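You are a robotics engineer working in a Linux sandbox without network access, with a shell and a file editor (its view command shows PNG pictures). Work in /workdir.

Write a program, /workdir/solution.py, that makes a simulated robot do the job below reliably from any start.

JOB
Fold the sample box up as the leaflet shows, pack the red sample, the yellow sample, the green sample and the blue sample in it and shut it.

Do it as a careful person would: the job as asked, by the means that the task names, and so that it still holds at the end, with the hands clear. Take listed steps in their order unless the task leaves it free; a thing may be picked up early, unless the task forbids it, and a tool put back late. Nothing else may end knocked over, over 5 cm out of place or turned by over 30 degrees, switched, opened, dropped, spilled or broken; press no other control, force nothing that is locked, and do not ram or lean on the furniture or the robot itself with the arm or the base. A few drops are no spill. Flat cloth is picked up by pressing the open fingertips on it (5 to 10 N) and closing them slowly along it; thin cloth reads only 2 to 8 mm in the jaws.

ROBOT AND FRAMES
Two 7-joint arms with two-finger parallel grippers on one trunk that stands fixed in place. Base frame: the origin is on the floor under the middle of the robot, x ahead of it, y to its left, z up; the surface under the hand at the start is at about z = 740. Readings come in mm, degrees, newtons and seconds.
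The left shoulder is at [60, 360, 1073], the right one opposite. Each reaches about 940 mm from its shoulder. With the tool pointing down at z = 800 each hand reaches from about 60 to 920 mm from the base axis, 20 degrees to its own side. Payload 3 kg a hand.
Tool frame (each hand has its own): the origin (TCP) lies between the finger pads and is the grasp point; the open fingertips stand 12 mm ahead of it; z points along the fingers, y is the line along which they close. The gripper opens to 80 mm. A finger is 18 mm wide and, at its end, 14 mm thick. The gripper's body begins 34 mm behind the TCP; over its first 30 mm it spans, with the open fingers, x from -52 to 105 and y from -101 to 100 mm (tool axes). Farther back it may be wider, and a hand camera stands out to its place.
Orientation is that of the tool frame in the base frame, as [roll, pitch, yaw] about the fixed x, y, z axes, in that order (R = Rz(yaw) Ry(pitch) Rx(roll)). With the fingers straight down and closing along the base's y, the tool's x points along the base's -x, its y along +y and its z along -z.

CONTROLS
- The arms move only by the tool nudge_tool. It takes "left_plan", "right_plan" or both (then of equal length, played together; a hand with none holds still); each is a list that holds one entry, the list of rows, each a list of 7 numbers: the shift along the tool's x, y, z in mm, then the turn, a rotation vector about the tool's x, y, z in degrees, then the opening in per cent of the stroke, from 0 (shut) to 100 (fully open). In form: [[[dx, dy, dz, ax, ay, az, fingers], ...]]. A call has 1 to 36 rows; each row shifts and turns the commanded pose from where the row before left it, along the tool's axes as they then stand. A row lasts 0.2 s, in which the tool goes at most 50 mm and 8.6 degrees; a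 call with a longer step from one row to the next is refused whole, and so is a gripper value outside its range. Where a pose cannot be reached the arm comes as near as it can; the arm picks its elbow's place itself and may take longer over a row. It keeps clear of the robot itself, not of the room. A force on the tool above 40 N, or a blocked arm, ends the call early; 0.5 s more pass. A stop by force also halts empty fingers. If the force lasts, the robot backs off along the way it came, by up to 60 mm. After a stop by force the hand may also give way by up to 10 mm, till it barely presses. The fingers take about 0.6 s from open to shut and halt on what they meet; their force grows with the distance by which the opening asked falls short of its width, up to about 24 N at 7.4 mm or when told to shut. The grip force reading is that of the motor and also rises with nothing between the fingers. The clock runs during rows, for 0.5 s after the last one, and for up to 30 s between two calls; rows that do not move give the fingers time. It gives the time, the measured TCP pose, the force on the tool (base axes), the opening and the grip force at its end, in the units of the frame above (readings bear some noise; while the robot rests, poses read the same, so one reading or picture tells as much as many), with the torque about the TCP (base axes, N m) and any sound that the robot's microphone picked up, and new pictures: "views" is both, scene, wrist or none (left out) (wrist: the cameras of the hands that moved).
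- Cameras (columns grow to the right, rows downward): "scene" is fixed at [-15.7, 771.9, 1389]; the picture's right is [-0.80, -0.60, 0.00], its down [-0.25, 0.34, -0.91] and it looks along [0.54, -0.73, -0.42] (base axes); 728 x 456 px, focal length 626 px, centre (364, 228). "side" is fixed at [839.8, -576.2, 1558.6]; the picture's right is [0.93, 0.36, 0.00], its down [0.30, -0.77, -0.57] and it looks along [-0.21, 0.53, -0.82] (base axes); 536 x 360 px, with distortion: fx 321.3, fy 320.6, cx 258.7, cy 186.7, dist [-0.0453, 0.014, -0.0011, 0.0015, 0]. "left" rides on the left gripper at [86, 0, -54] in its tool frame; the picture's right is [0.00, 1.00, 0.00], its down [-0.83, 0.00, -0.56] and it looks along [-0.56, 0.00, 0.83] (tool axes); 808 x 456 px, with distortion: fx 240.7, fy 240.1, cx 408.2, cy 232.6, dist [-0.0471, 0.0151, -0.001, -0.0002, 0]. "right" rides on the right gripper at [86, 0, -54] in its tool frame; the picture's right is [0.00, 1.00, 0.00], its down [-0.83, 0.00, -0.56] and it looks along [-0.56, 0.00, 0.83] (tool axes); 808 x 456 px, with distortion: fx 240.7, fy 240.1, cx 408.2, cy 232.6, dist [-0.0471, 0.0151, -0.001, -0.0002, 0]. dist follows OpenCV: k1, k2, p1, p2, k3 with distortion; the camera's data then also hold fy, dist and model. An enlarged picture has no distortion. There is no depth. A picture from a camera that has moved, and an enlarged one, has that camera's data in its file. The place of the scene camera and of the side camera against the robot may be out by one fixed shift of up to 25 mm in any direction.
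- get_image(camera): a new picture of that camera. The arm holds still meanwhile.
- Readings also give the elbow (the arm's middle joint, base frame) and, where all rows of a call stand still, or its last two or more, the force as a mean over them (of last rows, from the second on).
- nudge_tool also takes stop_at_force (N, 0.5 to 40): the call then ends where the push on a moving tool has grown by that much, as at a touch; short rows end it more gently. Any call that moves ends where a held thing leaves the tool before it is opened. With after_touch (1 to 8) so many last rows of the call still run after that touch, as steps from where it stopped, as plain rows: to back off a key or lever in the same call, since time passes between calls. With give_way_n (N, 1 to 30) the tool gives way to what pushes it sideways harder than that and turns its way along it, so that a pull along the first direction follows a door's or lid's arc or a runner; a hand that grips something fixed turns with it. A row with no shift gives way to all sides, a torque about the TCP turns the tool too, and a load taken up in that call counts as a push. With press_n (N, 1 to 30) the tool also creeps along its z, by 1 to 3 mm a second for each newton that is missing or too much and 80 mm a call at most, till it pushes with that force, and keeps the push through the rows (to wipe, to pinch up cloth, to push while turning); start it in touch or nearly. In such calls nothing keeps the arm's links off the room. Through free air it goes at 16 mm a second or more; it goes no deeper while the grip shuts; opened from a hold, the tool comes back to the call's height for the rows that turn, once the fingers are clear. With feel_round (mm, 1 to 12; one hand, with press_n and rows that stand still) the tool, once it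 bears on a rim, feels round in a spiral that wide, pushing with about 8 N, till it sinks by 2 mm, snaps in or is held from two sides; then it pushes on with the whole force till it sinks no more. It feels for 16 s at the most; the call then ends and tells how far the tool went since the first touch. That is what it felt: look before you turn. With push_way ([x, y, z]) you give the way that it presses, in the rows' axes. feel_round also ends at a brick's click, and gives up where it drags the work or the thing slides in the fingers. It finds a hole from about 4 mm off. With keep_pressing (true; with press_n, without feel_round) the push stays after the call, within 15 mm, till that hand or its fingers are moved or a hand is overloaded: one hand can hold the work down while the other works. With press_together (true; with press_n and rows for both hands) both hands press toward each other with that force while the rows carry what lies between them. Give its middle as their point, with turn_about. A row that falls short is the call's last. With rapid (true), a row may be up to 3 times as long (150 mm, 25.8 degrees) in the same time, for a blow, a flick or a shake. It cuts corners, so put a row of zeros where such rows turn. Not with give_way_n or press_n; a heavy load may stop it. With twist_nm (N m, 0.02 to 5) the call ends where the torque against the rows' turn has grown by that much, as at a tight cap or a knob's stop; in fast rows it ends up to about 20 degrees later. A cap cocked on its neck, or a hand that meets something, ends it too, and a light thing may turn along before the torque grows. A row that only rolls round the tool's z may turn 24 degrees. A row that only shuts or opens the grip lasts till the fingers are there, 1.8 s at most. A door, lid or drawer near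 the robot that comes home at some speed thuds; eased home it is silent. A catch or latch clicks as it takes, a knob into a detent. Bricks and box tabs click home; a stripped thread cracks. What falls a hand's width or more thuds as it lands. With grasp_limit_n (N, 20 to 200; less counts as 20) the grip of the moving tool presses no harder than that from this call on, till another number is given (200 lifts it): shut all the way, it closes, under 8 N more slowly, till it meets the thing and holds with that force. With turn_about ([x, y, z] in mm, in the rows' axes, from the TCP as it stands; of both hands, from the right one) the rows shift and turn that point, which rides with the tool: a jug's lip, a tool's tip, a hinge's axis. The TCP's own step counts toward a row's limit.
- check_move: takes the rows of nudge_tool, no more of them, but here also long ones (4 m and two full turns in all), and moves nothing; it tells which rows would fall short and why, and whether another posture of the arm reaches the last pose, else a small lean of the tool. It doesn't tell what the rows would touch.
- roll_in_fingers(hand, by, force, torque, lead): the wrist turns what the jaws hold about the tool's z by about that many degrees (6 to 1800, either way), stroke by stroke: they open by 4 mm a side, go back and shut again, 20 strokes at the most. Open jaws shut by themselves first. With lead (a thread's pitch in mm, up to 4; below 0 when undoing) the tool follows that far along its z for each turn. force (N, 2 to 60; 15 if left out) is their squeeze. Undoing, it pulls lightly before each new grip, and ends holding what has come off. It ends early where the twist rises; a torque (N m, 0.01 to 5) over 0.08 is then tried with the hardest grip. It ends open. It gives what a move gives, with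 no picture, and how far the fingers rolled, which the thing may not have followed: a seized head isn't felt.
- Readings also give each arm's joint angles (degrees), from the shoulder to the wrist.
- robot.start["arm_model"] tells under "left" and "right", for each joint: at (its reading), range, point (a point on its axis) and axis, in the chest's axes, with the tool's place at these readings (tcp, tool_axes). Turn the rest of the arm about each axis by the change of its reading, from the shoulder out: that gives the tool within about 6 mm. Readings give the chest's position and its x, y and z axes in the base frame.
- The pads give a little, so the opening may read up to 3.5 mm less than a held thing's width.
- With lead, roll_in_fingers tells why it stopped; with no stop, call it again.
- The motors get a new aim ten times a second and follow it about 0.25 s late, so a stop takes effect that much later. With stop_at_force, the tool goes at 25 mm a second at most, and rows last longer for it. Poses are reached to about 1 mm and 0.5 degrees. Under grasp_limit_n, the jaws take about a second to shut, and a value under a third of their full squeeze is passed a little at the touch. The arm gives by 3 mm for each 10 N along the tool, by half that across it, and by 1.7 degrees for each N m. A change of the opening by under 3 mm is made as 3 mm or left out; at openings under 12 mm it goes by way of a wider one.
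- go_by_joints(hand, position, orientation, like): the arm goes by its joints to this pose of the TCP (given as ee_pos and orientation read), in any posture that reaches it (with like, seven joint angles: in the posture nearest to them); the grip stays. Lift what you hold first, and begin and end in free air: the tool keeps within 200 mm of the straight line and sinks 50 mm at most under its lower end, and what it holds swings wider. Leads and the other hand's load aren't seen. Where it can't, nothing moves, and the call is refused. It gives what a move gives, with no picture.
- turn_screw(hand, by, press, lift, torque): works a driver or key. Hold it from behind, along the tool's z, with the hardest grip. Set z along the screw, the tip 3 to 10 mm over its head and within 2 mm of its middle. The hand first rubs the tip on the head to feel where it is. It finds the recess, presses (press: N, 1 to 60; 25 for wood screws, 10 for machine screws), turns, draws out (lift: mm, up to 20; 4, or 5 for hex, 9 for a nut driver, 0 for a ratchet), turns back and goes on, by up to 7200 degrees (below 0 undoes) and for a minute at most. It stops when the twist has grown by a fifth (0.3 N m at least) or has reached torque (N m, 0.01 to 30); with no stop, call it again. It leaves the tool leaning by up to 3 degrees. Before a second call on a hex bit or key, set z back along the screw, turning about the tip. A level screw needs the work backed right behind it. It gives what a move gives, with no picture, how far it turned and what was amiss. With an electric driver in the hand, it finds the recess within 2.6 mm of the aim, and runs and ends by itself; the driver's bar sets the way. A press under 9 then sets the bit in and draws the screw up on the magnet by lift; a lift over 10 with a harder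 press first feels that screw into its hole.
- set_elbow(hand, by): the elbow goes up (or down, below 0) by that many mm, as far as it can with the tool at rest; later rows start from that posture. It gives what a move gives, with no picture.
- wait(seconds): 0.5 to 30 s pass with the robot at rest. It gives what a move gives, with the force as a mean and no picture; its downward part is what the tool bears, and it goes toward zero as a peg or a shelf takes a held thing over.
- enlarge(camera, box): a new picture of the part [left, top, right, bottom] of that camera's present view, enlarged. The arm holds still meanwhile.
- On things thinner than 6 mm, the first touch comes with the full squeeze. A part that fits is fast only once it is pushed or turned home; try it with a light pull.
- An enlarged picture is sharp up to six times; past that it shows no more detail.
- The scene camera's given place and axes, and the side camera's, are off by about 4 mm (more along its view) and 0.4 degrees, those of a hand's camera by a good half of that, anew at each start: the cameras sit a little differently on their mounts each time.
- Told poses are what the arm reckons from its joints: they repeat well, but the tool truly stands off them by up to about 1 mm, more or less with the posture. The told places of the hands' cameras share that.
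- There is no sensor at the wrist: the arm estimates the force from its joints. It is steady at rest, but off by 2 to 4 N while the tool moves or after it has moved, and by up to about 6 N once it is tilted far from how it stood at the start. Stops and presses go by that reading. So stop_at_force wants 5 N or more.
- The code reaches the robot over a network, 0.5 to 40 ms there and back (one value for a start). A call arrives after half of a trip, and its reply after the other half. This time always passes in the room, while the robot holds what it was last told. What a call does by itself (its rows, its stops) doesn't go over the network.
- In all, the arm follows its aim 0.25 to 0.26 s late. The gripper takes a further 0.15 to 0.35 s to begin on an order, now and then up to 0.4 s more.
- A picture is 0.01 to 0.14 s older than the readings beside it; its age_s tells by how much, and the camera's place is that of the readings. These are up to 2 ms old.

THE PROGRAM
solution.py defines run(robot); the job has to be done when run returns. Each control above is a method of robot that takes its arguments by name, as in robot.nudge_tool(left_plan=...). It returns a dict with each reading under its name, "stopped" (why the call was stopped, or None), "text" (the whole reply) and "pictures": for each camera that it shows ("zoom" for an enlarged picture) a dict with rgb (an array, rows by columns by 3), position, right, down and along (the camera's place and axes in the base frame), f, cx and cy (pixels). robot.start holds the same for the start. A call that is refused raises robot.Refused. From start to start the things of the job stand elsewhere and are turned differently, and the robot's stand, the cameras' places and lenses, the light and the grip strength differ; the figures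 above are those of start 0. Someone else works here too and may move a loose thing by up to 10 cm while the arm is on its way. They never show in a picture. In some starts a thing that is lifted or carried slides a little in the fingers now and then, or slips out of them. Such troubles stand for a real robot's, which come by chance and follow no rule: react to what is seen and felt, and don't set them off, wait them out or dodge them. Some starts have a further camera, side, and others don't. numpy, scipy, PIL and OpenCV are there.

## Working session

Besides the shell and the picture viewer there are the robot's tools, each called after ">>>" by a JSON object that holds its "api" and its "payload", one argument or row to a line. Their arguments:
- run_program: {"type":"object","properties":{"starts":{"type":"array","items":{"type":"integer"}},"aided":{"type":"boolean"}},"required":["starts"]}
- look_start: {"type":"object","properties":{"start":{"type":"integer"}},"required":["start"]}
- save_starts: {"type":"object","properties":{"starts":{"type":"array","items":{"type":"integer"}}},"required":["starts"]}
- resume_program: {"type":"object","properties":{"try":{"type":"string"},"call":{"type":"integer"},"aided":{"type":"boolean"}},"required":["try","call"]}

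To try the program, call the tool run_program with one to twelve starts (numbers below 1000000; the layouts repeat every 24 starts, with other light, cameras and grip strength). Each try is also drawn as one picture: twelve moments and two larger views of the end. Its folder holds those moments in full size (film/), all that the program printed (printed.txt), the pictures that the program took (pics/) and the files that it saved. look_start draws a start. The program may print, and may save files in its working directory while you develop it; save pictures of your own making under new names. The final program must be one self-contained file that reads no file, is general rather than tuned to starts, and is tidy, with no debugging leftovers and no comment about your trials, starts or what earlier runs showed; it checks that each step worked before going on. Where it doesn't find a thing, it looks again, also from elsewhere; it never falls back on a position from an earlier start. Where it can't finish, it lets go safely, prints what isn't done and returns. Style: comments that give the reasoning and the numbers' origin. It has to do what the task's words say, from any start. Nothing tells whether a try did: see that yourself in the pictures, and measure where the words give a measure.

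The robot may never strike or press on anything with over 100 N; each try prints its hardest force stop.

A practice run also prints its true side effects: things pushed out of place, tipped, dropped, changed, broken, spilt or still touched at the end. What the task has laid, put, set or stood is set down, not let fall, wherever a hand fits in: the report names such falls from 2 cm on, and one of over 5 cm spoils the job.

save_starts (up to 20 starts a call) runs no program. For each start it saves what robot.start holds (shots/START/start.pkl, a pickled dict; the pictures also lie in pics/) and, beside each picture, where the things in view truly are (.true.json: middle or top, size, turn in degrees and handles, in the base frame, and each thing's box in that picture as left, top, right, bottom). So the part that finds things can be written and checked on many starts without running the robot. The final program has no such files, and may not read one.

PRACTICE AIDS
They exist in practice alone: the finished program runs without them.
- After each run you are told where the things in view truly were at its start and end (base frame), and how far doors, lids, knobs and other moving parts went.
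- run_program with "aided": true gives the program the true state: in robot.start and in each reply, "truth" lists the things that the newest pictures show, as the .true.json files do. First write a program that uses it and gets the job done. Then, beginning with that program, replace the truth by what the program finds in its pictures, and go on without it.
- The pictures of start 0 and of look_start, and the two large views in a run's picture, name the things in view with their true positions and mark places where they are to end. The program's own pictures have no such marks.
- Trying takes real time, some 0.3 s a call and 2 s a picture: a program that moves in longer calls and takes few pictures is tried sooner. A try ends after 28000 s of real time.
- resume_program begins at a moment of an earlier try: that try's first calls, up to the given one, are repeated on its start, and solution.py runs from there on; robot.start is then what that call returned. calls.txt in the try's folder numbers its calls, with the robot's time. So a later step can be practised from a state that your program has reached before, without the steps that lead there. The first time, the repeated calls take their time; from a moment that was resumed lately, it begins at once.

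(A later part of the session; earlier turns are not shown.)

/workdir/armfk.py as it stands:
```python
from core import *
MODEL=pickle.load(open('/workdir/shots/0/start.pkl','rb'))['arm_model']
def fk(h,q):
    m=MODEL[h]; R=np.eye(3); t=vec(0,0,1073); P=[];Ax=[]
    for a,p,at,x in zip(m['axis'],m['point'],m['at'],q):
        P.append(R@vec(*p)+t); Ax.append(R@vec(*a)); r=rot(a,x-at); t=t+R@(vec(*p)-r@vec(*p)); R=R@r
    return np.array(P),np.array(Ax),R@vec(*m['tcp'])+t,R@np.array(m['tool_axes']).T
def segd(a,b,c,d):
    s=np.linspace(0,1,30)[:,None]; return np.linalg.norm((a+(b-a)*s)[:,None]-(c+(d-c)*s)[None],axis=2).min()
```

```bash
cd /workdir; wc steps.py lib1.py; grep -n "^def " steps.py lib1.py
```

```text
  322   882 19339 steps.py
  129   563  7738 lib1.py
  451  1445 27077 total
steps.py:1:def slide(g,dx,dy=0):
steps.py:7:def side(g,s,v=-45):
steps.py:26:def ear(g,su,sv,h,R,top=145,hold=8,trace=0):
steps.py:39:def ears(g):
steps.py:46:def front_up(g):
steps.py:63:def roll(g,u=0):
steps.py:74:def holdat(g,h,u,v,R,w,N=20,z=110):
steps.py:78:def iwpt(fw,ph,d,off=1.5):
steps.py:83:def sidept(th,d=33): c,s=cs(th); return d*c+1.5*s,1.5+d*s-1.5*c
steps.py:84:def over(g,s,top=160,v=-45):
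steps.py:93:def ear(g,su,sv,h,a0=-40,top=140,hold=8,trace=0):
steps.py:107:def onp(name,ang,p,R):
steps.py:109:def wingpose(s,be,a,r=24,v=-196,ga=90,cam=1,lid=0):
steps.py:113:def grip(n,be,a,p,ga,w,r=24,lid=0,dn=0):
steps.py:119:def lin(f,a,b,n): return [f(*(np.array(a,float)+(np.array(b,float)-a)*k/n)) for k in range(1,n+1)]
steps.py:120:def wide(q,w): return (q[0],q[1],w)
steps.py:121:def raise_bw(g):
steps.py:134:def grip(n,be,a,p,ga,w,r=24,lid=0,dn=0,cam=1,de=0):
steps.py:139:def J(g,h='right'): print('   J',g.r[h+'_joint angles'])
steps.py:140:def raise_bw(g):
steps.py:153:def holdat(g,h,u,v,R,w,N=20,z=110,top=3.3):
steps.py:157:def wingfold(g,n,be,p0=0,ga=30,top=165,hold=8):
steps.py:176:def tilt_bw(g,ul=-20,ur=20):
steps.py:196:def fold(g,n,be,p=45,ga=30,top=165,hold=8,b2=None):
steps.py:214:def bend(g,n,be=35,p=45,ga=30,top=98,b2=45,lay=False):
steps.py:227:def flatten(g,n,y1=31,lead=5,top=165,hold=8,w=50):
steps.py:239:def tilt2(g,ul=-20,ur=20,L=178):
steps.py:257:def lidpt(be,li,s,lean,u=0):
steps.py:262:def shut(g):
steps.py:275:def shut2(g):
steps.py:292:def lidpt(be,li,s,lean,u=0):
steps.py:295:def shut3(g,fl):
lib1.py:4:def A(*x): return np.array(x,float)
lib1.py:5:def unit(v): v=np.asarray(v,float); return v/np.linalg.norm(v)
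lib1.py:6:def rot(axis,deg): return Rot.from_rotvec(unit(axis)*np.radians(deg)).as_matrix()
lib1.py:7:def cs(d): return np.cos(np.radians(d)),np.sin(np.radians(d))
lib1.py:8:def frame(z,x=None,y=None):
lib1.py:17:def pose(r,h):
lib1.py:19:def ori(yaw,lean=0,toward=X):
lib1.py:23:def split(h,R):
lib1.py:29:def between(h,a,b,f):
lib1.py:32:def nrows(h,a,b,step,turn):
lib1.py:35:def row(a,b,g): return [float(x) for x in (*(a[1].T@(b[0]-a[0])),*Rot.from_matrix(a[1].T@b[1]).as_rotvec(degrees=True),g)]
lib1.py:42:def panel(n,ang):
```

```bash
cd /workdir; sed -n '105,120p;134,139p;153,156p;176,322p' steps.py; cat lib1.py
```

```text
    g.wait(hold)
    g.go(**{h:[f(a) for a in np.linspace(top,60,6)]},step=15); g.up(h,90,**V); g.show('off',h)
def onp(name,ang,p,R):
    Rp,tp=panel(name,ang); return (Rp@A(*p)+tp,Rp@R)
def wingpose(s,be,a,r=24,v=-196,ga=90,cam=1,lid=0):
    c,sn=cs(ga); b=A(s*sn,-c,0); x=cam*A(-s*c,-sn,0)
    return onp('FWG' if s>0 else 'NW',{'BW':be,'LID':lid,'NW':a,'FWG':a},(s*(87.5+r),v,0),frame(-b,x=x))
FOLD={'NW':(A(-87.5,-216,0),-X,-Y),'FWG':(A(87.5,-216,0),X,-Y),'FL':(A(0,-249.7,0),-Y,-X)}
def grip(n,be,a,p,ga,w,r=24,lid=0,dn=0):
    """outer finger's tip corner on the outer face of panel n (at angle a), pads at pitch p, cone ga"""
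    H,o,e=FOLD[n]; c,s=cs(a); K=H+r*(c*o+s*Z)-1.5*(c*Z-s*o)+dn*Z
    c,s=cs(p); d=c*o+s*Z; m=c*Z-s*o; cg,sg=cs(ga)
    b=cg*e+sg*d; x=sg*e-cg*d
    return onp('LID',{'BW':be,'LID':lid},K+12*b-(8.75 if n!='FL' else 0)*x+m*max(w,3)/2,frame(-b,x=x))+(w,)
def lin(f,a,b,n): return [f(*(np.array(a,float)+(np.array(b,float)-a)*k/n)) for k in range(1,n+1)]
def wide(q,w): return (q[0],q[1],w)
def grip(n,be,a,p,ga,w,r=24,lid=0,dn=0,cam=1,de=0):
    H,o,e=FOLD[n]; c,s=cs(a); K=H+r*(c*o+s*Z)-1.5*(c*Z-s*o)+dn*Z+de*e
    c,s=cs(p); d=c*o+s*Z; m=c*Z-s*o; cg,sg=cs(ga)
    b=cg*e+sg*d; x=sg*e-cg*d
    return onp('LID',{'BW':be,'LID':lid},K+12*b-(8.75 if n!='FL' else 0)*x+m*max(w,3)/2,frame(-b,x=cam*x))+(w,)
def J(g,h='right'): print('   J',g.r[h+'_joint angles'])
def holdat(g,h,u,v,R,w,N=20,z=110,top=3.3):
    c=min((R@A(x,0,12) for x in (-7.5,7.5)),key=lambda q:q[2]) if abs(R[2,0])>.02 else R@A(0,0,12)
    g.hop(h,A(u,v,top+1)-c,R,w,z=z)
    g.rel(h,(0,0,-1-N/2.8),step=3,hold=1); g.show('hold',h)
def tilt_bw(g,ul=-20,ur=20):
    V=dict(views='wrist'); P=A(0,73,0)
    t=lambda a,w=0:(P+rot(X,-a)@(A(ul,68.5,40)-P),rot(X,-a)@ori(0),w)
    g.hop('left',*t(0,40),z=100); g.go(left=t(0),hold=4,**V); g.show('pinched','left')
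    g.go(left=lin(t,(0,),(15,),5),step=5,turn=3,**V); g.show('tilted','left')
    R=ori(0,40,-Y); c=rot(X,40)@Y
    def f(v,z,w=60): return (A(ur,v,z)-12*R[:,2]+c*w/2,R,w)
    arc=lambda be,r=195:f(-71.5-r*cs(be)[0],r*cs(be)[1])
    g.go(right=f(-300,170)); g.go(right=f(-290,75),step=20); g.sync('right'); J(g)
    g.go(right=f(-256,66),step=10,**V); g.show('under','right')
    g.go(right=lin(arc,(21,),(32,),3),step=10,**V); g.show('hooked','right')
    g.go(left=lin(t,(15,),(0,),5),step=5,turn=3,**V); g.show('flat','left')
    g.rel('left',(0,0,-3),step=3)
    g.go(right=lin(arc,(32,),(60,),5),step=15,**V); g.show('60','right')
    g.go(right=lin(arc,(60,),(90,),5),step=15,**V); g.show('90','right')
    g.go(right=lin(arc,(90,),(99,),2),step=10,**V); g.show('99','right'); J(g)
    g.wait(8); g.snap()
    g.go(right=lin(arc,(99,),(45,),8),step=15,**V); g.show('45','right')
    g.go(right=[arc(38),arc(38,245),arc(50,290)],step=15,**V); g.show('out','right')
    g.go(left=(None,None,50),hold=3); g.up('left',100)
def fold(g,n,be,p=45,ga=30,top=165,hold=8,b2=None):
    V=dict(views='wrist'); H='right'; b2=b2 or be
    f=lambda be,a,ga:grip(n,be,a,a,ga,0)
    q=lambda dn:wide(grip(n,be,p,p,ga,0,dn=dn),80)
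    P,R,_=q(60)
    g.up(H,230); g.go(right=(A(P[0],P[1],max(230,P[2])),R,80))
    g.go(right=q(60),step=20); g.sync(H); J(g)
    g.go(right=q(0),step=10,**V); g.show('in',H)
    g.go(right=(None,None,0),hold=4,**V); g.show('shut',H); J(g)
    g.go(right=lin(f,(be,p,ga),(b2,92,ga),6),step=12,**V); g.show('92',H); J(g)
    k=lambda be,a,ga,w,r:grip(n,be,a,90,ga,w,r); g9=90 if n=='FL' else 80
    g.go(right=k(b2,95,ga,25,24),hold=3,**V); g.show('opened',H)
    g.go(right=lin(k,(b2,95,ga,25,24),(0,105,g9,25,24),8),step=12,**V); g.show('down',H); J(g)
    g.go(right=lin(k,(0,105,g9,25,24),(0,135,g9,25,25),4),step=5,**V); g.show('135',H)
    g.go(right=lin(k,(0,135,g9,25,25),(0,top,g9,25,26),4),step=5,**V); g.show('top',H)
    g.wait(hold)
    g.go(right=lin(k,(0,top,g9,25,26),(0,90,g9,25,26),6),step=8,**V); g.show('back',H)
    g.go(right=wide(k(0,90,g9,25,26),60),hold=2); g.up(H,150,**V); g.show('off',H)
def bend(g,n,be=35,p=45,ga=30,top=98,b2=45,lay=False):
    V=dict(views='wrist'); H='right'
    f=lambda be,a:grip(n,be,a,a,ga,0)
    q=lambda dn:wide(grip(n,be,p,p,ga,0,dn=dn),80)
    P,R,_=q(60)
    g.up(H,220); g.go(right=(A(P[0],P[1],max(220,P[2])),R,80))
    g.go(right=q(60),step=20); g.sync(H); J(g)
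    g.go(right=q(0),step=10,**V); g.show('in',H)
    g.go(right=(None,None,0),hold=4,**V); g.show('shut',H); J(g)
    g.go(right=lin(f,(be,p),(b2,top),8),step=12,**V); g.show('top',H); J(g)
    if lay: g.wait(5)
    g.go(right=wide(f(b2,top),50),hold=3,**V); g.show('opened',H)
    g.rel(H,-60*g.c(H)[1][:,2],step=20,**V); g.show('off',H)
def flatten(g,n,y1=31,lead=5,top=165,hold=8,w=50):
    V=dict(views='wrist'); H='right'; Hh,o,e=FOLD[n]; Hh=Hh+(A(0,36,1.5) if n!='FL' else A(0,0,1.5))
    R=ori(90) if n!='FL' else ori(0)
    f=lambda x,y:(Hh+(x-w/2)*o+(y+12)*Z,R,w)
    arc=lambda a,r=26:f(r*cs(a)[0]+1.5*cs(a)[1]-lead*min(1,(180-a)/60),r*cs(a)[1]-1.5*cs(a)[0])
    g.hop(H,*f(42,y1),z=130,**V); g.show('at',H)
    g.go(right=[f(22,y1),arc(90)],step=5,**V); g.show('90',H)
    g.go(right=lin(arc,(90,),(120,),3),step=4,**V); g.show('120',H)
    g.go(right=lin(arc,(120,),(145,),3),step=4,**V); g.show('145',H)
    g.go(right=lin(arc,(145,),(top,),3),step=4,**V); g.show('top',H)
    g.wait(hold)
    g.go(right=lin(arc,(top,),(90,),6)+[f(12,28)],step=8); g.up(H,120,**V); g.show('off',H)
def tilt2(g,ul=-20,ur=20,L=178):
    V=dict(views='wrist'); P=A(0,73,0)
    t=lambda a,w=0:(P+rot(X,-a)@(A(ul,68.5,40)-P),rot(X,-a)@ori(0),w)
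    g.hop('left',*t(0,40),z=100); g.go(left=t(0),hold=4,**V); g.show('pinched','left')
    g.go(left=lin(t,(0,),(15,),5),step=5,turn=3,**V); g.show('tilted','left')
    R=ori(0,40,-Y); c=rot(X,40)@Y
    def f(v,z,w=80): return (A(ur,v,z)-12*R[:,2]+c*w/2,R,w)
    arc=lambda be,r=L-20:f(-71.5-r*cs(be)[0],r*cs(be)[1])
    g.go(right=f(-100-L+15,190)); g.go(right=f(-100-L+15,75),step=20); g.sync('right'); J(g)
    g.go(right=arc(24),step=10,**V); g.show('under','right')
    g.go(right=lin(arc,(24,),(45,),3),step=10,**V); g.show('hooked','right')
    g.go(left=lin(t,(15,),(-2,),5),step=5,turn=3,**V); g.show('flat','left')
    g.rel('left',(0,0,-3),step=3)
    g.go(right=lin(arc,(45,),(97,),9),step=15,**V); g.show('97','right'); J(g)
    g.wait(8); g.snap()
    g.go(right=lin(arc,(97,),(40,),8),step=15,**V); g.show('45','right')
    g.go(right=[arc(36),arc(36,L+30),arc(50,L+80)],step=15,**V); g.show('out','right')
    g.go(left=(None,None,50),hold=3); g.up('left',100)
def lidpt(be,li,s,lean,u=0):
    """closed right tips on the lid's outer face, s from the lid hinge"""
    R=ori(90,lean,-Y); Rp,tp=panel('LID',{'BW':be,'LID':li}); K=Rp@A(u,-117.2-s,-1.5)+tp; n=Rp@Z
    c=max((R@A(x,0,12) for x in (-7.5,7.5)),key=lambda q:q@n)
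    return (K-c,R,0)
def shut(g):
    V=dict(views='wrist'); H='right'
    holdat(g,'left',0,71,ori(-90,30,Y),80,N=20,z=100,top=48.5)
    p,R,_=lidpt(38,0,122,60); g.up(H,220); g.go(right=(p+A(0,-40,100),R,0)); g.go(right=(p+A(0,-35,5),R,0),step=20); g.sync(H); J(g)
    g.go(right=(p,R,0),step=10,**V); g.show('under',H)
    g.go(right=lin(lidpt,(38,0,122,60),(88,8,115,25),8),step=12,**V); g.show('up',H)
    g.go(right=lin(lidpt,(88,8,115,25),(90,30,115,15),4),step=10,**V); g.show('30',H)
    g.go(right=lin(lidpt,(90,30,115,15),(90,50,115,10),4),step=10,**V); g.show('50',H)
    g.go(left=(g.c('left')[0]+A(0,60,60),None),step=20,**V); g.show('left off','left')
    for a0,a in ((50,60),(60,70),(70,78),(78,84),(84,88),(88,90),(90,91.5),(91.5,93)):
        g.go(right=lin(lidpt,(90,a0,115,10),(90,a,115,10),2),step=5,hold=1,**V); g.show(f'{a}',H)
        if g.F(H)[2]>15: break
    g.up(H,150,**V); g.show('off',H); g.wait(20); g.pic(H); g.show('later',H); g.snap()
def shut2(g):
    V=dict(views='wrist'); H='right'
    holdat(g,'left',0,71,ori(-90,30,Y),80,N=20,z=100,top=48.5)
    p,R,_=lidpt(38,0,122,60); g.up(H,220); g.go(right=(p+A(0,-40,100),R,0)); g.go(right=(p+A(0,-35,5),R,0),step=20); g.sync(H)
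    g.go(right=(p,R,0),step=10,**V); g.show('under',H)
    g.go(right=lin(lidpt,(38,0,122,60),(88,8,115,25),8),step=12,**V); g.show('up',H)
    g.go(right=lin(lidpt,(88,8,115,25),(84,40,115,15),4),step=10,**V); g.show('40',H)
    g.go(right=lin(lidpt,(84,40,115,15),(80,58,115,10),4),step=10,**V); g.show('58',H)
    g.go(left=(g.c('left')[0]+A(0,60,60),None),step=20,**V); g.show('left off','left'); g.box()
    P=[(80,58),(78,72),(78,80),(78,86),(80,88),(84,89),(88,89),(90,90),(90,92)]
    for a,b in zip(P,P[1:]):
        g.go(right=lin(lidpt,a+(115,10),b+(115,10),2),step=5,hold=1,**V); g.show(f'{b}',H)
        if g.F(H)[2]>15: break
    g.wait(8)
    for i in range(3):
        g.rel(H,(0,0,5),step=3,hold=2,**V); g.show('rel',H)
    g.up(H,150,**V); g.show('off',H); g.wait(20); g.pic(H); g.show('later',H); g.snap()
def lidpt(be,li,s,lean,u=0):
    R=ori(90,lean,-Y); Rp,tp=panel('LID',{'BW':be,'LID':li}); K=Rp@A(u,-117.2-s,-1.5)+tp; n=Rp@Z
    return (K-R@A(0,0,12)-n*7.5*abs(n@R[:,0]),R,0)
def shut3(g,fl):
    V=dict(views='wrist'); H='right'
    R=ori(-90,25,Y); c=R@A(-8.75,0,12)
    f=lambda v,z:(A(0,v,z)-c,R,80)
    holdat(g,'left',0,70,ori(-90,45,Y),80,N=20,z=100,top=48.5)
    p,Rr,_=lidpt(38,0,100,60); g.up(H,220); g.go(right=(p+A(0,-40,100),Rr,0)); g.go(right=(p+A(0,-35,5),Rr,0),step=20); g.sync(H)
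    g.go(right=(p,Rr,0),step=10,**V); g.show('under',H)
    g.go(right=lin(lidpt,(38,0,100,60),(88,8,95,30),8),step=12,**V); g.show('up',H)
    g.go(right=lin(lidpt,(88,8,95,30),(90.5,58,95,30),6),step=12,**V); g.show('58',H,'left')
    g.rel('left',(0,0,11),step=4); g.rel('left',(0,40,0),step=10); g.go(left=f(95,62),step=5,**V); g.show('lifted','left')
    g.go(right=lin(lidpt,(90.5,58,95,30),(90.5,69,95,30),2),step=6,**V); g.show('69',H)
    def tip(a):
        Rp,tp=panel('FL',{'BW':90.5,'LID':69,'FL':a}); q=Rp@A(0,-286.9,-1.5)+tp
        return f(q[1]-1.2,q[2]-2.7)
    g.go(left=tip(fl),step=4,**V); g.show('touch','left')
    g.go(left=lin(tip,(fl,),(102,),5),step=3,hold=1,**V); g.show('tucked','left')
    for a in (75,81):
        g.go(right=lidpt(90,a,95,30),step=4,hold=1,**V); g.show(f'{a}',H,'left')
        if g.F(H)[2]>15: raise Stop('jam')
    g.go(left=(g.c('left')[0]+A(0,30,10),None),step=10,**V); g.show('left off','left')
    g.go(left=(g.c('left')[0]+A(0,60,60),None),step=20)
    for a in (86,90,93,96):
        g.go(right=lidpt(90,a,95,30),step=4,hold=1,**V); g.show(f'{a}',H)
        if g.F(H)[2]>12: break
    g.wait(8)
    for a in (92,88,80):
        g.go(right=lidpt(90,a,95,30),step=4,hold=1,**V); g.show(f'rel {a}',H)
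    g.rel(H,(0,-50,80),step=10,**V); g.show('off',H); g.wait(30); g.pic(H); g.show('later',H); g.snap()
import numpy as np, cv2, json
from scipy.spatial.transform import Rotation as Rot
np.set_printoptions(precision=1,suppress=True,linewidth=200)
def A(*x): return np.array(x,float)
def unit(v): v=np.asarray(v,float); return v/np.linalg.norm(v)
def rot(axis,deg): return Rot.from_rotvec(unit(axis)*np.radians(deg)).as_matrix()
def cs(d): return np.cos(np.radians(d)),np.sin(np.radians(d))
def frame(z,x=None,y=None):
    z=unit(z)
    if x is not None:
        x=unit(np.asarray(x,float)-z*np.dot(x,z)); y=np.cross(z,x)
    else:
        y=unit(np.asarray(y,float)-z*np.dot(y,z)); x=np.cross(y,z)
    return np.stack([x,y,z],1)
X,Y,Z=np.eye(3)
DOWN=np.diag([-1.,1,-1])
def pose(r,h):
    return np.array(r[h+'_ee_pos'],float), Rot.from_euler('xyz',r[h+'_orientation'],degrees=True).as_matrix()
def ori(yaw,lean=0,toward=X):
    R=rot(Z,yaw)@DOWN
    return rot(np.cross(Z,toward),lean)@R if lean else R
YAW_MID={'left':-88,'right':68}
def split(h,R):
    b=-R[:,2]; ax=np.cross(Z,b); n=np.linalg.norm(ax)
    sw=ax/n*np.arctan2(n,b[2]) if n>1e-9 else np.zeros(3)
    T=Rot.from_rotvec(-sw).as_matrix()@R@DOWN
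    y=np.degrees(np.arctan2(T[1,0],T[0,0]))
    return sw,(y-YAW_MID[h]+180)%360-180+YAW_MID[h]
def between(h,a,b,f):
    (s0,y0),(s1,y1)=split(h,a[1]),split(h,b[1])
    return a[0]+(b[0]-a[0])*f, Rot.from_rotvec(s0+(s1-s0)*f).as_matrix()@rot(Z,y0+(y1-y0)*f)@DOWN
def nrows(h,a,b,step,turn):
    (s0,y0),(s1,y1)=split(h,a[1]),split(h,b[1])
    return int(max(1,np.ceil(np.linalg.norm(b[0]-a[0])/step),np.ceil((np.degrees(np.linalg.norm(s1-s0))+abs(y1-y0))/turn)))
def row(a,b,g): return [float(x) for x in (*(a[1].T@(b[0]-a[0])),*Rot.from_matrix(a[1].T@b[1]).as_rotvec(degrees=True),g)]
# panel: parent, point on hinge (u,v), outward
PAN={'NS':(None,(-91.5,0),(-1,0)),'FS':(None,(91.5,0),(1,0)),
 'NFE':('NS',(0,68.5),(0,1)),'FFE':('FS',(0,68.5),(0,1)),'NBE':('NS',(0,-68.5),(0,-1)),'FBE':('FS',(0,-68.5),(0,-1)),
 'FW':(None,(0,71.5),(0,1)),'WT':('FW',(0,117),(0,1)),'IW':('WT',(0,123),(0,1)),
 'BW':(None,(0,-71.5),(0,-1)),'LID':('BW',(0,-117.2),(0,-1)),'FL':('LID',(0,-249.7),(0,-1)),
 'NW':('LID',(-87.5,0),(-1,0)),'FWG':('LID',(87.5,0),(1,0))}
def panel(n,ang):
    if n is None: return np.eye(3),A(0,0,1.5)
    par,H,o=PAN[n]; Rp,tp=panel(par,ang); H=A(*H,0); R=rot(np.cross(A(*o,0),Z),ang.get(n,0))
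    return Rp@R,tp+Rp@(H-R@H)
SH={'right side':'NS','left side':'FS','right front ear':'NFE','left front ear':'FFE','right back ear':'NBE','left back ear':'FBE','front wall':'FW','wall top':'WT','inner wall':'IW','back wall':'BW','lid':'LID','lid flap':'FL','right lid wing':'NW','left lid wing':'FWG'}
class Stop(Exception): pass
class Rig:
    dec=0; only=None
    def __init__(s,robot):
        s.robot=robot; s.r=robot.start; s.cmd={h:pose(s.r,h) for h in ('left','right')}
        s.g={h:float(np.clip(s.r[h+'_width'],0,80)) for h in ('left','right')}; s.T={}; s.n=0; s.note(s.r); s.box()
    def note(s,r):
        s.n+=1
        if 'left_ee_pos' in r: s.r=r
        for t in r.get('truth') or []: s.T[t['name'].replace('sample box ','')]=dict(t,t=s.r['t'])
        if 'heard' in r.get('text','') or 'click' in r.get('text',''): print('  SOUND',[l for l in r['text'].split('\n') if 'heard' in l or 'click' in l])
        return r
    def go(s,step=40,turn=8,n=1,hold=0,**kw):
        """left/right = waypoint or list of (p,R[,opening mm]) in the box frame"""
        W={h:kw.pop(h) for h in ('left','right') if h in kw}
        W={h:(w if isinstance(w,list) else [w]) for h,w in W.items()}
        m=max(len(w) for w in W.values()); rows={h:[] for h in W}; cur={h:s.cmd[h] for h in W}
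        for i in range(m):
            tg={}; g0=dict(s.g)
            for h,w in W.items():
                q=w[min(i,len(w)-1)]
                if len(q)>2: s.g[h]=float(q[2])
                tg[h]=(cur[h][0] if q[0] is None else s.P(*q[0]),cur[h][1] if q[1] is None else s.B@q[1])
            k=max([n]+[nrows(h,cur[h],tg[h],step,turn) for h in W])
            for h in W:
                ps=[between(h,cur[h],tg[h],j/k) for j in range(k+1)]
                rows[h]+=[row(a,b,s.g[h]/.8) for a,b in zip(ps,ps[1:])]; cur[h]=tg[h]
        for h in W: rows[h]+=[[0.]*6+[s.g[h]/.8]]*hold
        N=len(rows[h]); views=kw.pop('views',None)
        for a in range(0,N,36):
            k2=dict(kw)
            if views and a+36>=N: k2['views']=views
            r=s.note(s.robot.nudge_tool(**{h+'_plan':[rows[h][a:a+36]] for h in W},**k2))
            ex=[l for l in r['text'].split('\n') if not l.startswith(('t:','left_','right_','chest','stops so','left joints','right joints','heard','truth')) and l.strip()]
            if ex and not r['stopped']: print('  TXT',ex)
            if r['stopped']: break
        for h in W:
            p,R=pose(r,h)
            if r['stopped'] or 'press_n' in kw or 'give_way_n' in kw: s.cmd[h]=(p,R)
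            else:
                s.cmd[h]=cur[h]
                e=np.linalg.norm(p-cur[h][0]); ea=np.degrees(np.linalg.norm(Rot.from_matrix(R.T@cur[h][1]).as_rotvec()))
                if e>20 or ea>4: raise Stop(f'off {h} {e:.0f} {ea:.0f}')
        if r['stopped'] and 'left the tool' in r['stopped']: print('  (left the tool)')
        elif r['stopped'] and 'stop_at_force' not in kw: s.show('STOP',*W); raise Stop(r['stopped'])
        return r
    def F(s,h): return s.B.T@A(*s.r[h+'_ft_force'])
    def p(s,h): return s.B.T@(pose(s.r,h)[0]-s.C)
    def c(s,h): return s.B.T@(s.cmd[h][0]-s.C), s.B.T@s.cmd[h][1]
    def up(s,h,z=110,w=None,**k):
        p,R=s.c(h); s.go(**{h:((p[0],p[1],max(z,p[2])),R)+(() if w is None else (w,))},**k)
    def hop(s,h,p,R,w,z=110,slow=15,**k):
        q,Q=s.c(h); z=max(z,p[2])
        s.go(**{h:[((q[0],q[1],max(z,q[2])),Q),((p[0],p[1],z),R,w),((p[0],p[1],min(z,p[2]+slow)),R,w)]},**k)
        s.sync(h); s.go(**{h:(p,R,w)},step=5)
    def sync(s,*hs):
        for h in hs: s.cmd[h]=pose(s.r,h)
    def way(s,h,d): return [float(x) for x in s.c(h)[1].T@unit(d)]
    def press(s,h,N,**k):
        s.go(**{h:(None,None)},hold=4,press_n=N,keep_pressing=True,push_way=s.way(h,-Z),**k)
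    def rel(s,h,d,R=None,w=None,**k):
        return s.go(**{h:(s.c(h)[0]+A(*d),R)+(() if w is None else (w,))},**k)
    def wait(s,t): s.note(s.robot.wait(seconds=t))
    def angs(s): return {v:s.T[k]['now'] for k,v in SH.items() if k in s.T}
    def ang(s):
        b=s.T['sample box']
        return ' '.join(f"{v}{s.T[k]['now']:.{s.dec}f}" for k,v in SH.items() if (not s.only or v in s.only) and k in s.T and s.T[k]['t']==s.r['t'] and abs(s.T[k]['now'])>0.5)+f" |{b['centre'][0]:.0f},{b['centre'][1]:.0f},{b['centre'][2]-741:.0f} y{b['yaw']:.0f} t{b['tilt']}"
    def show(s,tag,*hs):
        f=lambda v:','.join(f'{x:.0f}' for x in v)
        print(f'#{s.n-1}',tag,*[f"{h[0]}({f(s.p(h))}) F({f(s.F(h))}) w{s.r[h+'_width']:.0f}" for h in hs],s.ang() if s.T else '')
    def box(s):
        b=s.T['sample box']; s.B=rot(Z,b['yaw']-180); s.C=A(b['centre'][0],b['centre'][1],740)
    def P(s,u,v,z): return s.C+s.B@A(u,v,z)
    def pic(s,c): return s.note(s.robot.get_image(camera=c))
    def zoom(s,c,box): return s.note(s.robot.enlarge(camera=c,box=box))
    def snap(s,c='side',half=230,at=(0,0,20)):
        k=s.robot.start['pictures'].get(c) if s.robot.start.get('pictures') else None
        K={'side':([839.8,-576.2,1558.6],[.93,.36,0],[.3,-.77,-.57],[-.21,.53,-.82],321,259,187),'scene':([-15.7,771.9,1389],[-.8,-.6,0],[-.25,.34,-.91],[.54,-.73,-.42],626,364,228)}[c]
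        d=s.P(*at)-K[0]; z=d@K[3]; x=K[5]+K[4]*(d@K[1])/z; y=K[6]+K[4]*(d@K[2])/z; w=half*K[4]/z
        s.zoom(c,[int(x-w),int(y-.65*w),int(x+w),int(y+.65*w)])
    def park(s,h):
        sg=1 if h=='left' else -1
        s.up(h,150); s.go(**{h:(s.B.T@(A(450,sg*400,980)-s.C),s.B.T@DOWN)}); s.sync(h)
```

```bash
cd /workdir; grep -rh "fall short" runs/*/printed.txt | cut -c1-420 | sort | uniq -c | sort -rn | head -8; cat core.py; cat guard.py | head -40; ls shots | head -30; ls runs | tail -5; cat /tmp/t6.py | head -50
```

```text
      1 {'stopped': None, 'text': 'right hand would fall short: row 25, 26, 27, 28, 29, 30, 31, 32, 33, 34, 35 (row 25: the arm would meet the other arm; short by 8.0 mm and 0.0 degrees; no clear posture reaches the last pose from here)', 'right hand would fall short': 'row 25, 26, 27, 28, 29, 30, 31, 32, 33, 34, 35 (row 25: the arm would meet the other arm; short by 8.0 mm and 0.0 degrees; no clear posture reaches the last 
      1 {'stopped': None, 'text': 'right hand would fall short: row 1, 2 (row 1: the arm would meet the other arm; short by 20.0 mm and 0.0 degrees; no clear posture reaches the last pose from here; it does with the tool turned by [0.0, 15.0, 0.0] degrees about the base axes)', 'right hand would fall short': 'row 1, 2 (row 1: the arm would meet the other arm; short by 20.0 mm and 0.0 degrees; no clear posture reaches the las
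      1 90 60 25 right hand would fall short: row 3, 4 (row 3: joint 5 at its end (1 is at the shoulder); short by 6.0 mm and 2.0 degrees; another posture of the arm reaches the last pose)
      1 90 60 0 right hand would fall short: row 3, 4, 5 (row 3: joint 5 at its end (1 is at the shoulder); short by 13.0 mm and 7.0 degrees; another posture of the arm reaches the last pose)
      1 90 24 25 right hand would fall short: row 3, 4 (row 3: joint 5 at its end (1 is at the shoulder); short by 6.0 mm and 2.0 degrees; another posture of the arm reaches the last pose)
      1 90 24 0 right hand would fall short: row 3, 4, 5 (row 3: joint 5 at its end (1 is at the shoulder); short by 12.0 mm and 6.0 degrees; another posture of the arm reaches the last pose)
      1 70 60 25 right hand would fall short: row 4 (row 4: joint 5, 7 at its end (1 is at the shoulder); short by 26.0 mm and 11.0 degrees; another posture of the arm reaches the last pose)
      1 70 60 0 right hand would fall short: row 4, 5, 6 (row 4: joint 5, 7 at its end (1 is at the shoulder); short by 12.0 mm and 6.0 degrees; another posture of the arm reaches the last pose)
import glob
_src=''.join(open(f).read()+'\n\n' for f in sorted(glob.glob('/workdir/src/[0-8]*.py')))
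open('/tmp/core_all.py','w').write(_src)
exec(compile(_src,'/tmp/core_all.py','exec'))
np.set_printoptions(precision=2,suppress=True,linewidth=200)
def hand_of(r,h): return (vec(*r[h+'_ee_pos']),Rotation.from_euler('xyz',r[h+'_orientation'],degrees=True).as_matrix(),r[h+'_width'])
def overlay(view,box,path,scale=2,pale=False):
    im=view.rgb[...,::-1].copy() if not pale else cv2.cvtColor(np.clip(view.pale*200,0,255).astype(np.uint8),cv2.COLOR_GRAY2BGR)
    im=cv2.resize(im,None,fx=scale,fy=scale,interpolation=cv2.INTER_CUBIC)
    e=Edges(view,box); f=e.found()
    for p,ok in zip(e.pixels,f): cv2.circle(im,tuple(int(x) for x in ((p+.5)*scale-.5)*16),20,(0,200,0) if ok else (0,0,255),-1,cv2.LINE_AA,4)
    if path: cv2.imwrite(path,im)
    return im

import pickle,json
def start_views(st):
    r=pickle.load(open(f'/workdir/shots/{st}/start.pkl','rb'))
    return [View(r['pictures'][h],np.zeros(8),hand_of(r,h),hand_of(r,o)) for h,o in (('right','left'),('left','right'))],r
def start_truth(st):
    T={}
    for f in glob.glob(f'/workdir/shots/{st}/pics/*.true.json'):
        j=json.load(open(f)); j=j if isinstance(j,list) else j.get('things',j)
        for t in j: T[t['name']]=t
    return T
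import sys; sys.path.insert(0,'/workdir')
from armfk import *
def parts(h,r):
    P,A_,t,R=fk(h,r[h+'_joint angles']); w=P[4]; z=R[:,2]; f=unit(P[3]-w); s=1 if h=='right' else -1
    return (w+s*85*A_[5],w+s*75*A_[5]+130*f),[(w,t-207*z),(t-110*z,t-260*z),(t-65*z-70*R[:,1],t-65*z+70*R[:,1])],np.linalg.norm(w-SHOULDER[h])
def gd(r):
    a,b=parts('left',r),parts('right',r)
    return min(segd(*x[0],*s)-(10 if i==2 else 0) for x,y in((a,b),(b,a)) for i,s in enumerate(y[1])),a[2],b[2]
n=sys.argv[1] if len(sys.argv)>1 else sorted(glob.glob('/workdir/runs/*'))[-1].split('/')[-1][:3]
for d in sorted(glob.glob(f'/workdir/runs/{n}*/data.pkl')):
    D=pickle.load(open(d,'rb')); P=sorted(D['points']); C=D['extra']['calls']; out=[]
    for a,b in zip(P,P[1:]+[9999]):
        c=[(gd(r),r) for n_,_,r,_ in C if a<n_<=b]
        if not c: continue
        g=np.array([x[0] for x in c]); s=''
        if g[:,0].min()<115: s+=f' guard{g[:,0].min():.0f}'
        for i,h in ((1,'L'),(2,'R')):
            if g[:,i].max()>700: s+=f' {h}far{g[:,i].max():.0f}'
            if g[:,i].min()<310: s+=f' {h}near{g[:,i].min():.0f}'
        for h in HANDS:
            q=np.array([r[h+'_joint angles'] for _,r in c]); R=np.array(MODEL[h]['range']); m=np.minimum(q-R[:,0],R[:,1]-q).min(0)
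            for j in np.where(m<6)[0]: s+=f' {h[0]}J{j+1}:{m[j]:.0f}'
        f=max(np.linalg.norm(r[h+'_ft_force']) for _,r in c for h in HANDS)
        if f>30: s+=f' F{f:.0f}'
        if s: out.append(f"{D['points'][a][0]}{s}")
    print(d.split('/')[-2],'; '.join(out))
0
1
10
11
12
13
14
15
16
17
18
19
2
20
21
22
23
3
4
5
6
7
8
9
063_start0
064_start0
065_start0
066_start0
067_start0
import sys,pickle,time; sys.path.insert(0,'/workdir')
from core import *
ims=[]
def truemap(tb,st):
    T=start_truth(st); L=T['leaflet']; x,y=GRID[...,0],GRID[...,1]
    H=tb.heights.copy(); H[(y>tb.right_end+30)&((y<tb.left_end+25)|(x>tb.edge+110))]=0
    x0=L['centre'][0]-96; m=(abs(y-L['centre'][1])<212)&(x>x0); H[m]=np.minimum(15+1.4*(x-x0),290)[m]
    i=cells(vec(tb.edge+150,0))[0]; cols=np.where((GRID_Y>tb.left_end+25)&(tb.heights[i+2]>10))[0]; j=cols[0]+5; x0=GRID_X[(tb.heights[:,j]==15).argmax()]
    m=(y>=GRID_Y[cols[0]])&(x>=x0); H[m]=np.minimum(15+1.4*(x-x0),290)[m]; tb.heights=H
def desc(p):
    h,g,o,t=p; return f"{h[0]}{'E' if g.size>50 else ''}{g.cost:.0f}a{g.askew}/{o}"
for st in range(24):
    V,r=start_views(st); T=start_truth(st); t=time.time()
    b=T['sample box']; box=Box(dict(x=b['centre'][0],y=b['centre'][1],z=740,yaw=wrap(b['yaw']-180)))
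    for v in V: refine(box,[v],dict(x=.3,y=.3,yaw=.3),(16,10,6,4,3),mounts=[v.mount])
    tb=Table(V,box); S={k:Sample((*T[k+' sample']['centre'][:2],740),T[k+' sample']['yaw']) for k in HUES}
    tb.map_heights(S.values()); truemap(tb,st); work=choose_work_place(tb,box,S.values()); busy=busy_area(box,work)
    print(st,f"y{box['y']:.0f}->{work['y']:.0f}",end=' ')
    im=cv2.applyColorMap(np.clip(tb.heights*.85,0,255).astype(np.uint8),cv2.COLORMAP_TURBO); im[tb.heights==0]=255; im[tb.own&(tb.heights==0)]=(200,220,230); im[busy&(tb.heights==0)]=(200,200,200)
    im=cv2.resize(im,None,fx=2,fy=2,interpolation=0)
    def draw(s,k,fill):
        q=((s.to_base([(-36,-12,0),(36,-12,0),(36,12,0),(-36,12,0)])[:,:2]-GRID[0,0])/CELL*2)[:,::-1].round().astype(np.int32)
        c=dict(red=(0,0,255),yellow=(0,200,200),green=(0,160,0),blue=(255,0,0))[k]
        cv2.fillConvexPoly(im,q,c) if fill else cv2.polylines(im,[q],True,c)
    for k in S: draw(S[k],k,1)
    for k in sorted(S,key=lambda k:-S[k].foot[1]):
        if in_the_way(S[k],busy):
            P=plan_to_park(S[k],tb,Clearance(tb,box,[S[j] for j in S if j!=k]),busy)
            if P: print('park',k[0],desc(P[0]),end=' '); S[k]=P[0][3]; draw(S[k],k,0)
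            else: print('PARKFAIL',k[0],end=' ')
    print('|',end=' ')
    fb=work.changed({**{k:90 for k in SIDES+EARS+WINGS},'front':90,'top':90,'inner':90,'back':43,'lid':4,'flap':73})
    none=np.zeros_like(busy); none[cells(fb.to_base(lattice(range(-115,116,2),range(-300,95,2),[0])))]=True
    for k in list(S):
        for i in range(3):
            C=Clearance(tb,fb,[S[j] for j in S if j!=k]); P=plan_into_box(S[k],SLOTS[k],fb,C)
            if P: print(k[0],desc(P[0]),end='; '); break
            P=plan_to_park(S[k],tb,C,none)
            if not P: print(k[0],'FAIL',len(holds_on(S[k],C)),end='; '); break
            print(k[0],'relay',desc(P[0]),end=' '); S[k]=P[0][3]; draw(S[k],k,0)
        del S[k]
    print(round(time.time()-t,1))
    ims.append(cv2.putText(im[100:420,150:650].copy(),str(st),(5,15),0,.5,(0,0,0)))
cv2.imwrite('v/a.png',cv2.resize(np.vstack([np.hstack(ims[i:i+4]) for i in range(0,24,4)]),None,fx=.8,fy=.8,interpolation=cv2.INTER_AREA))
```

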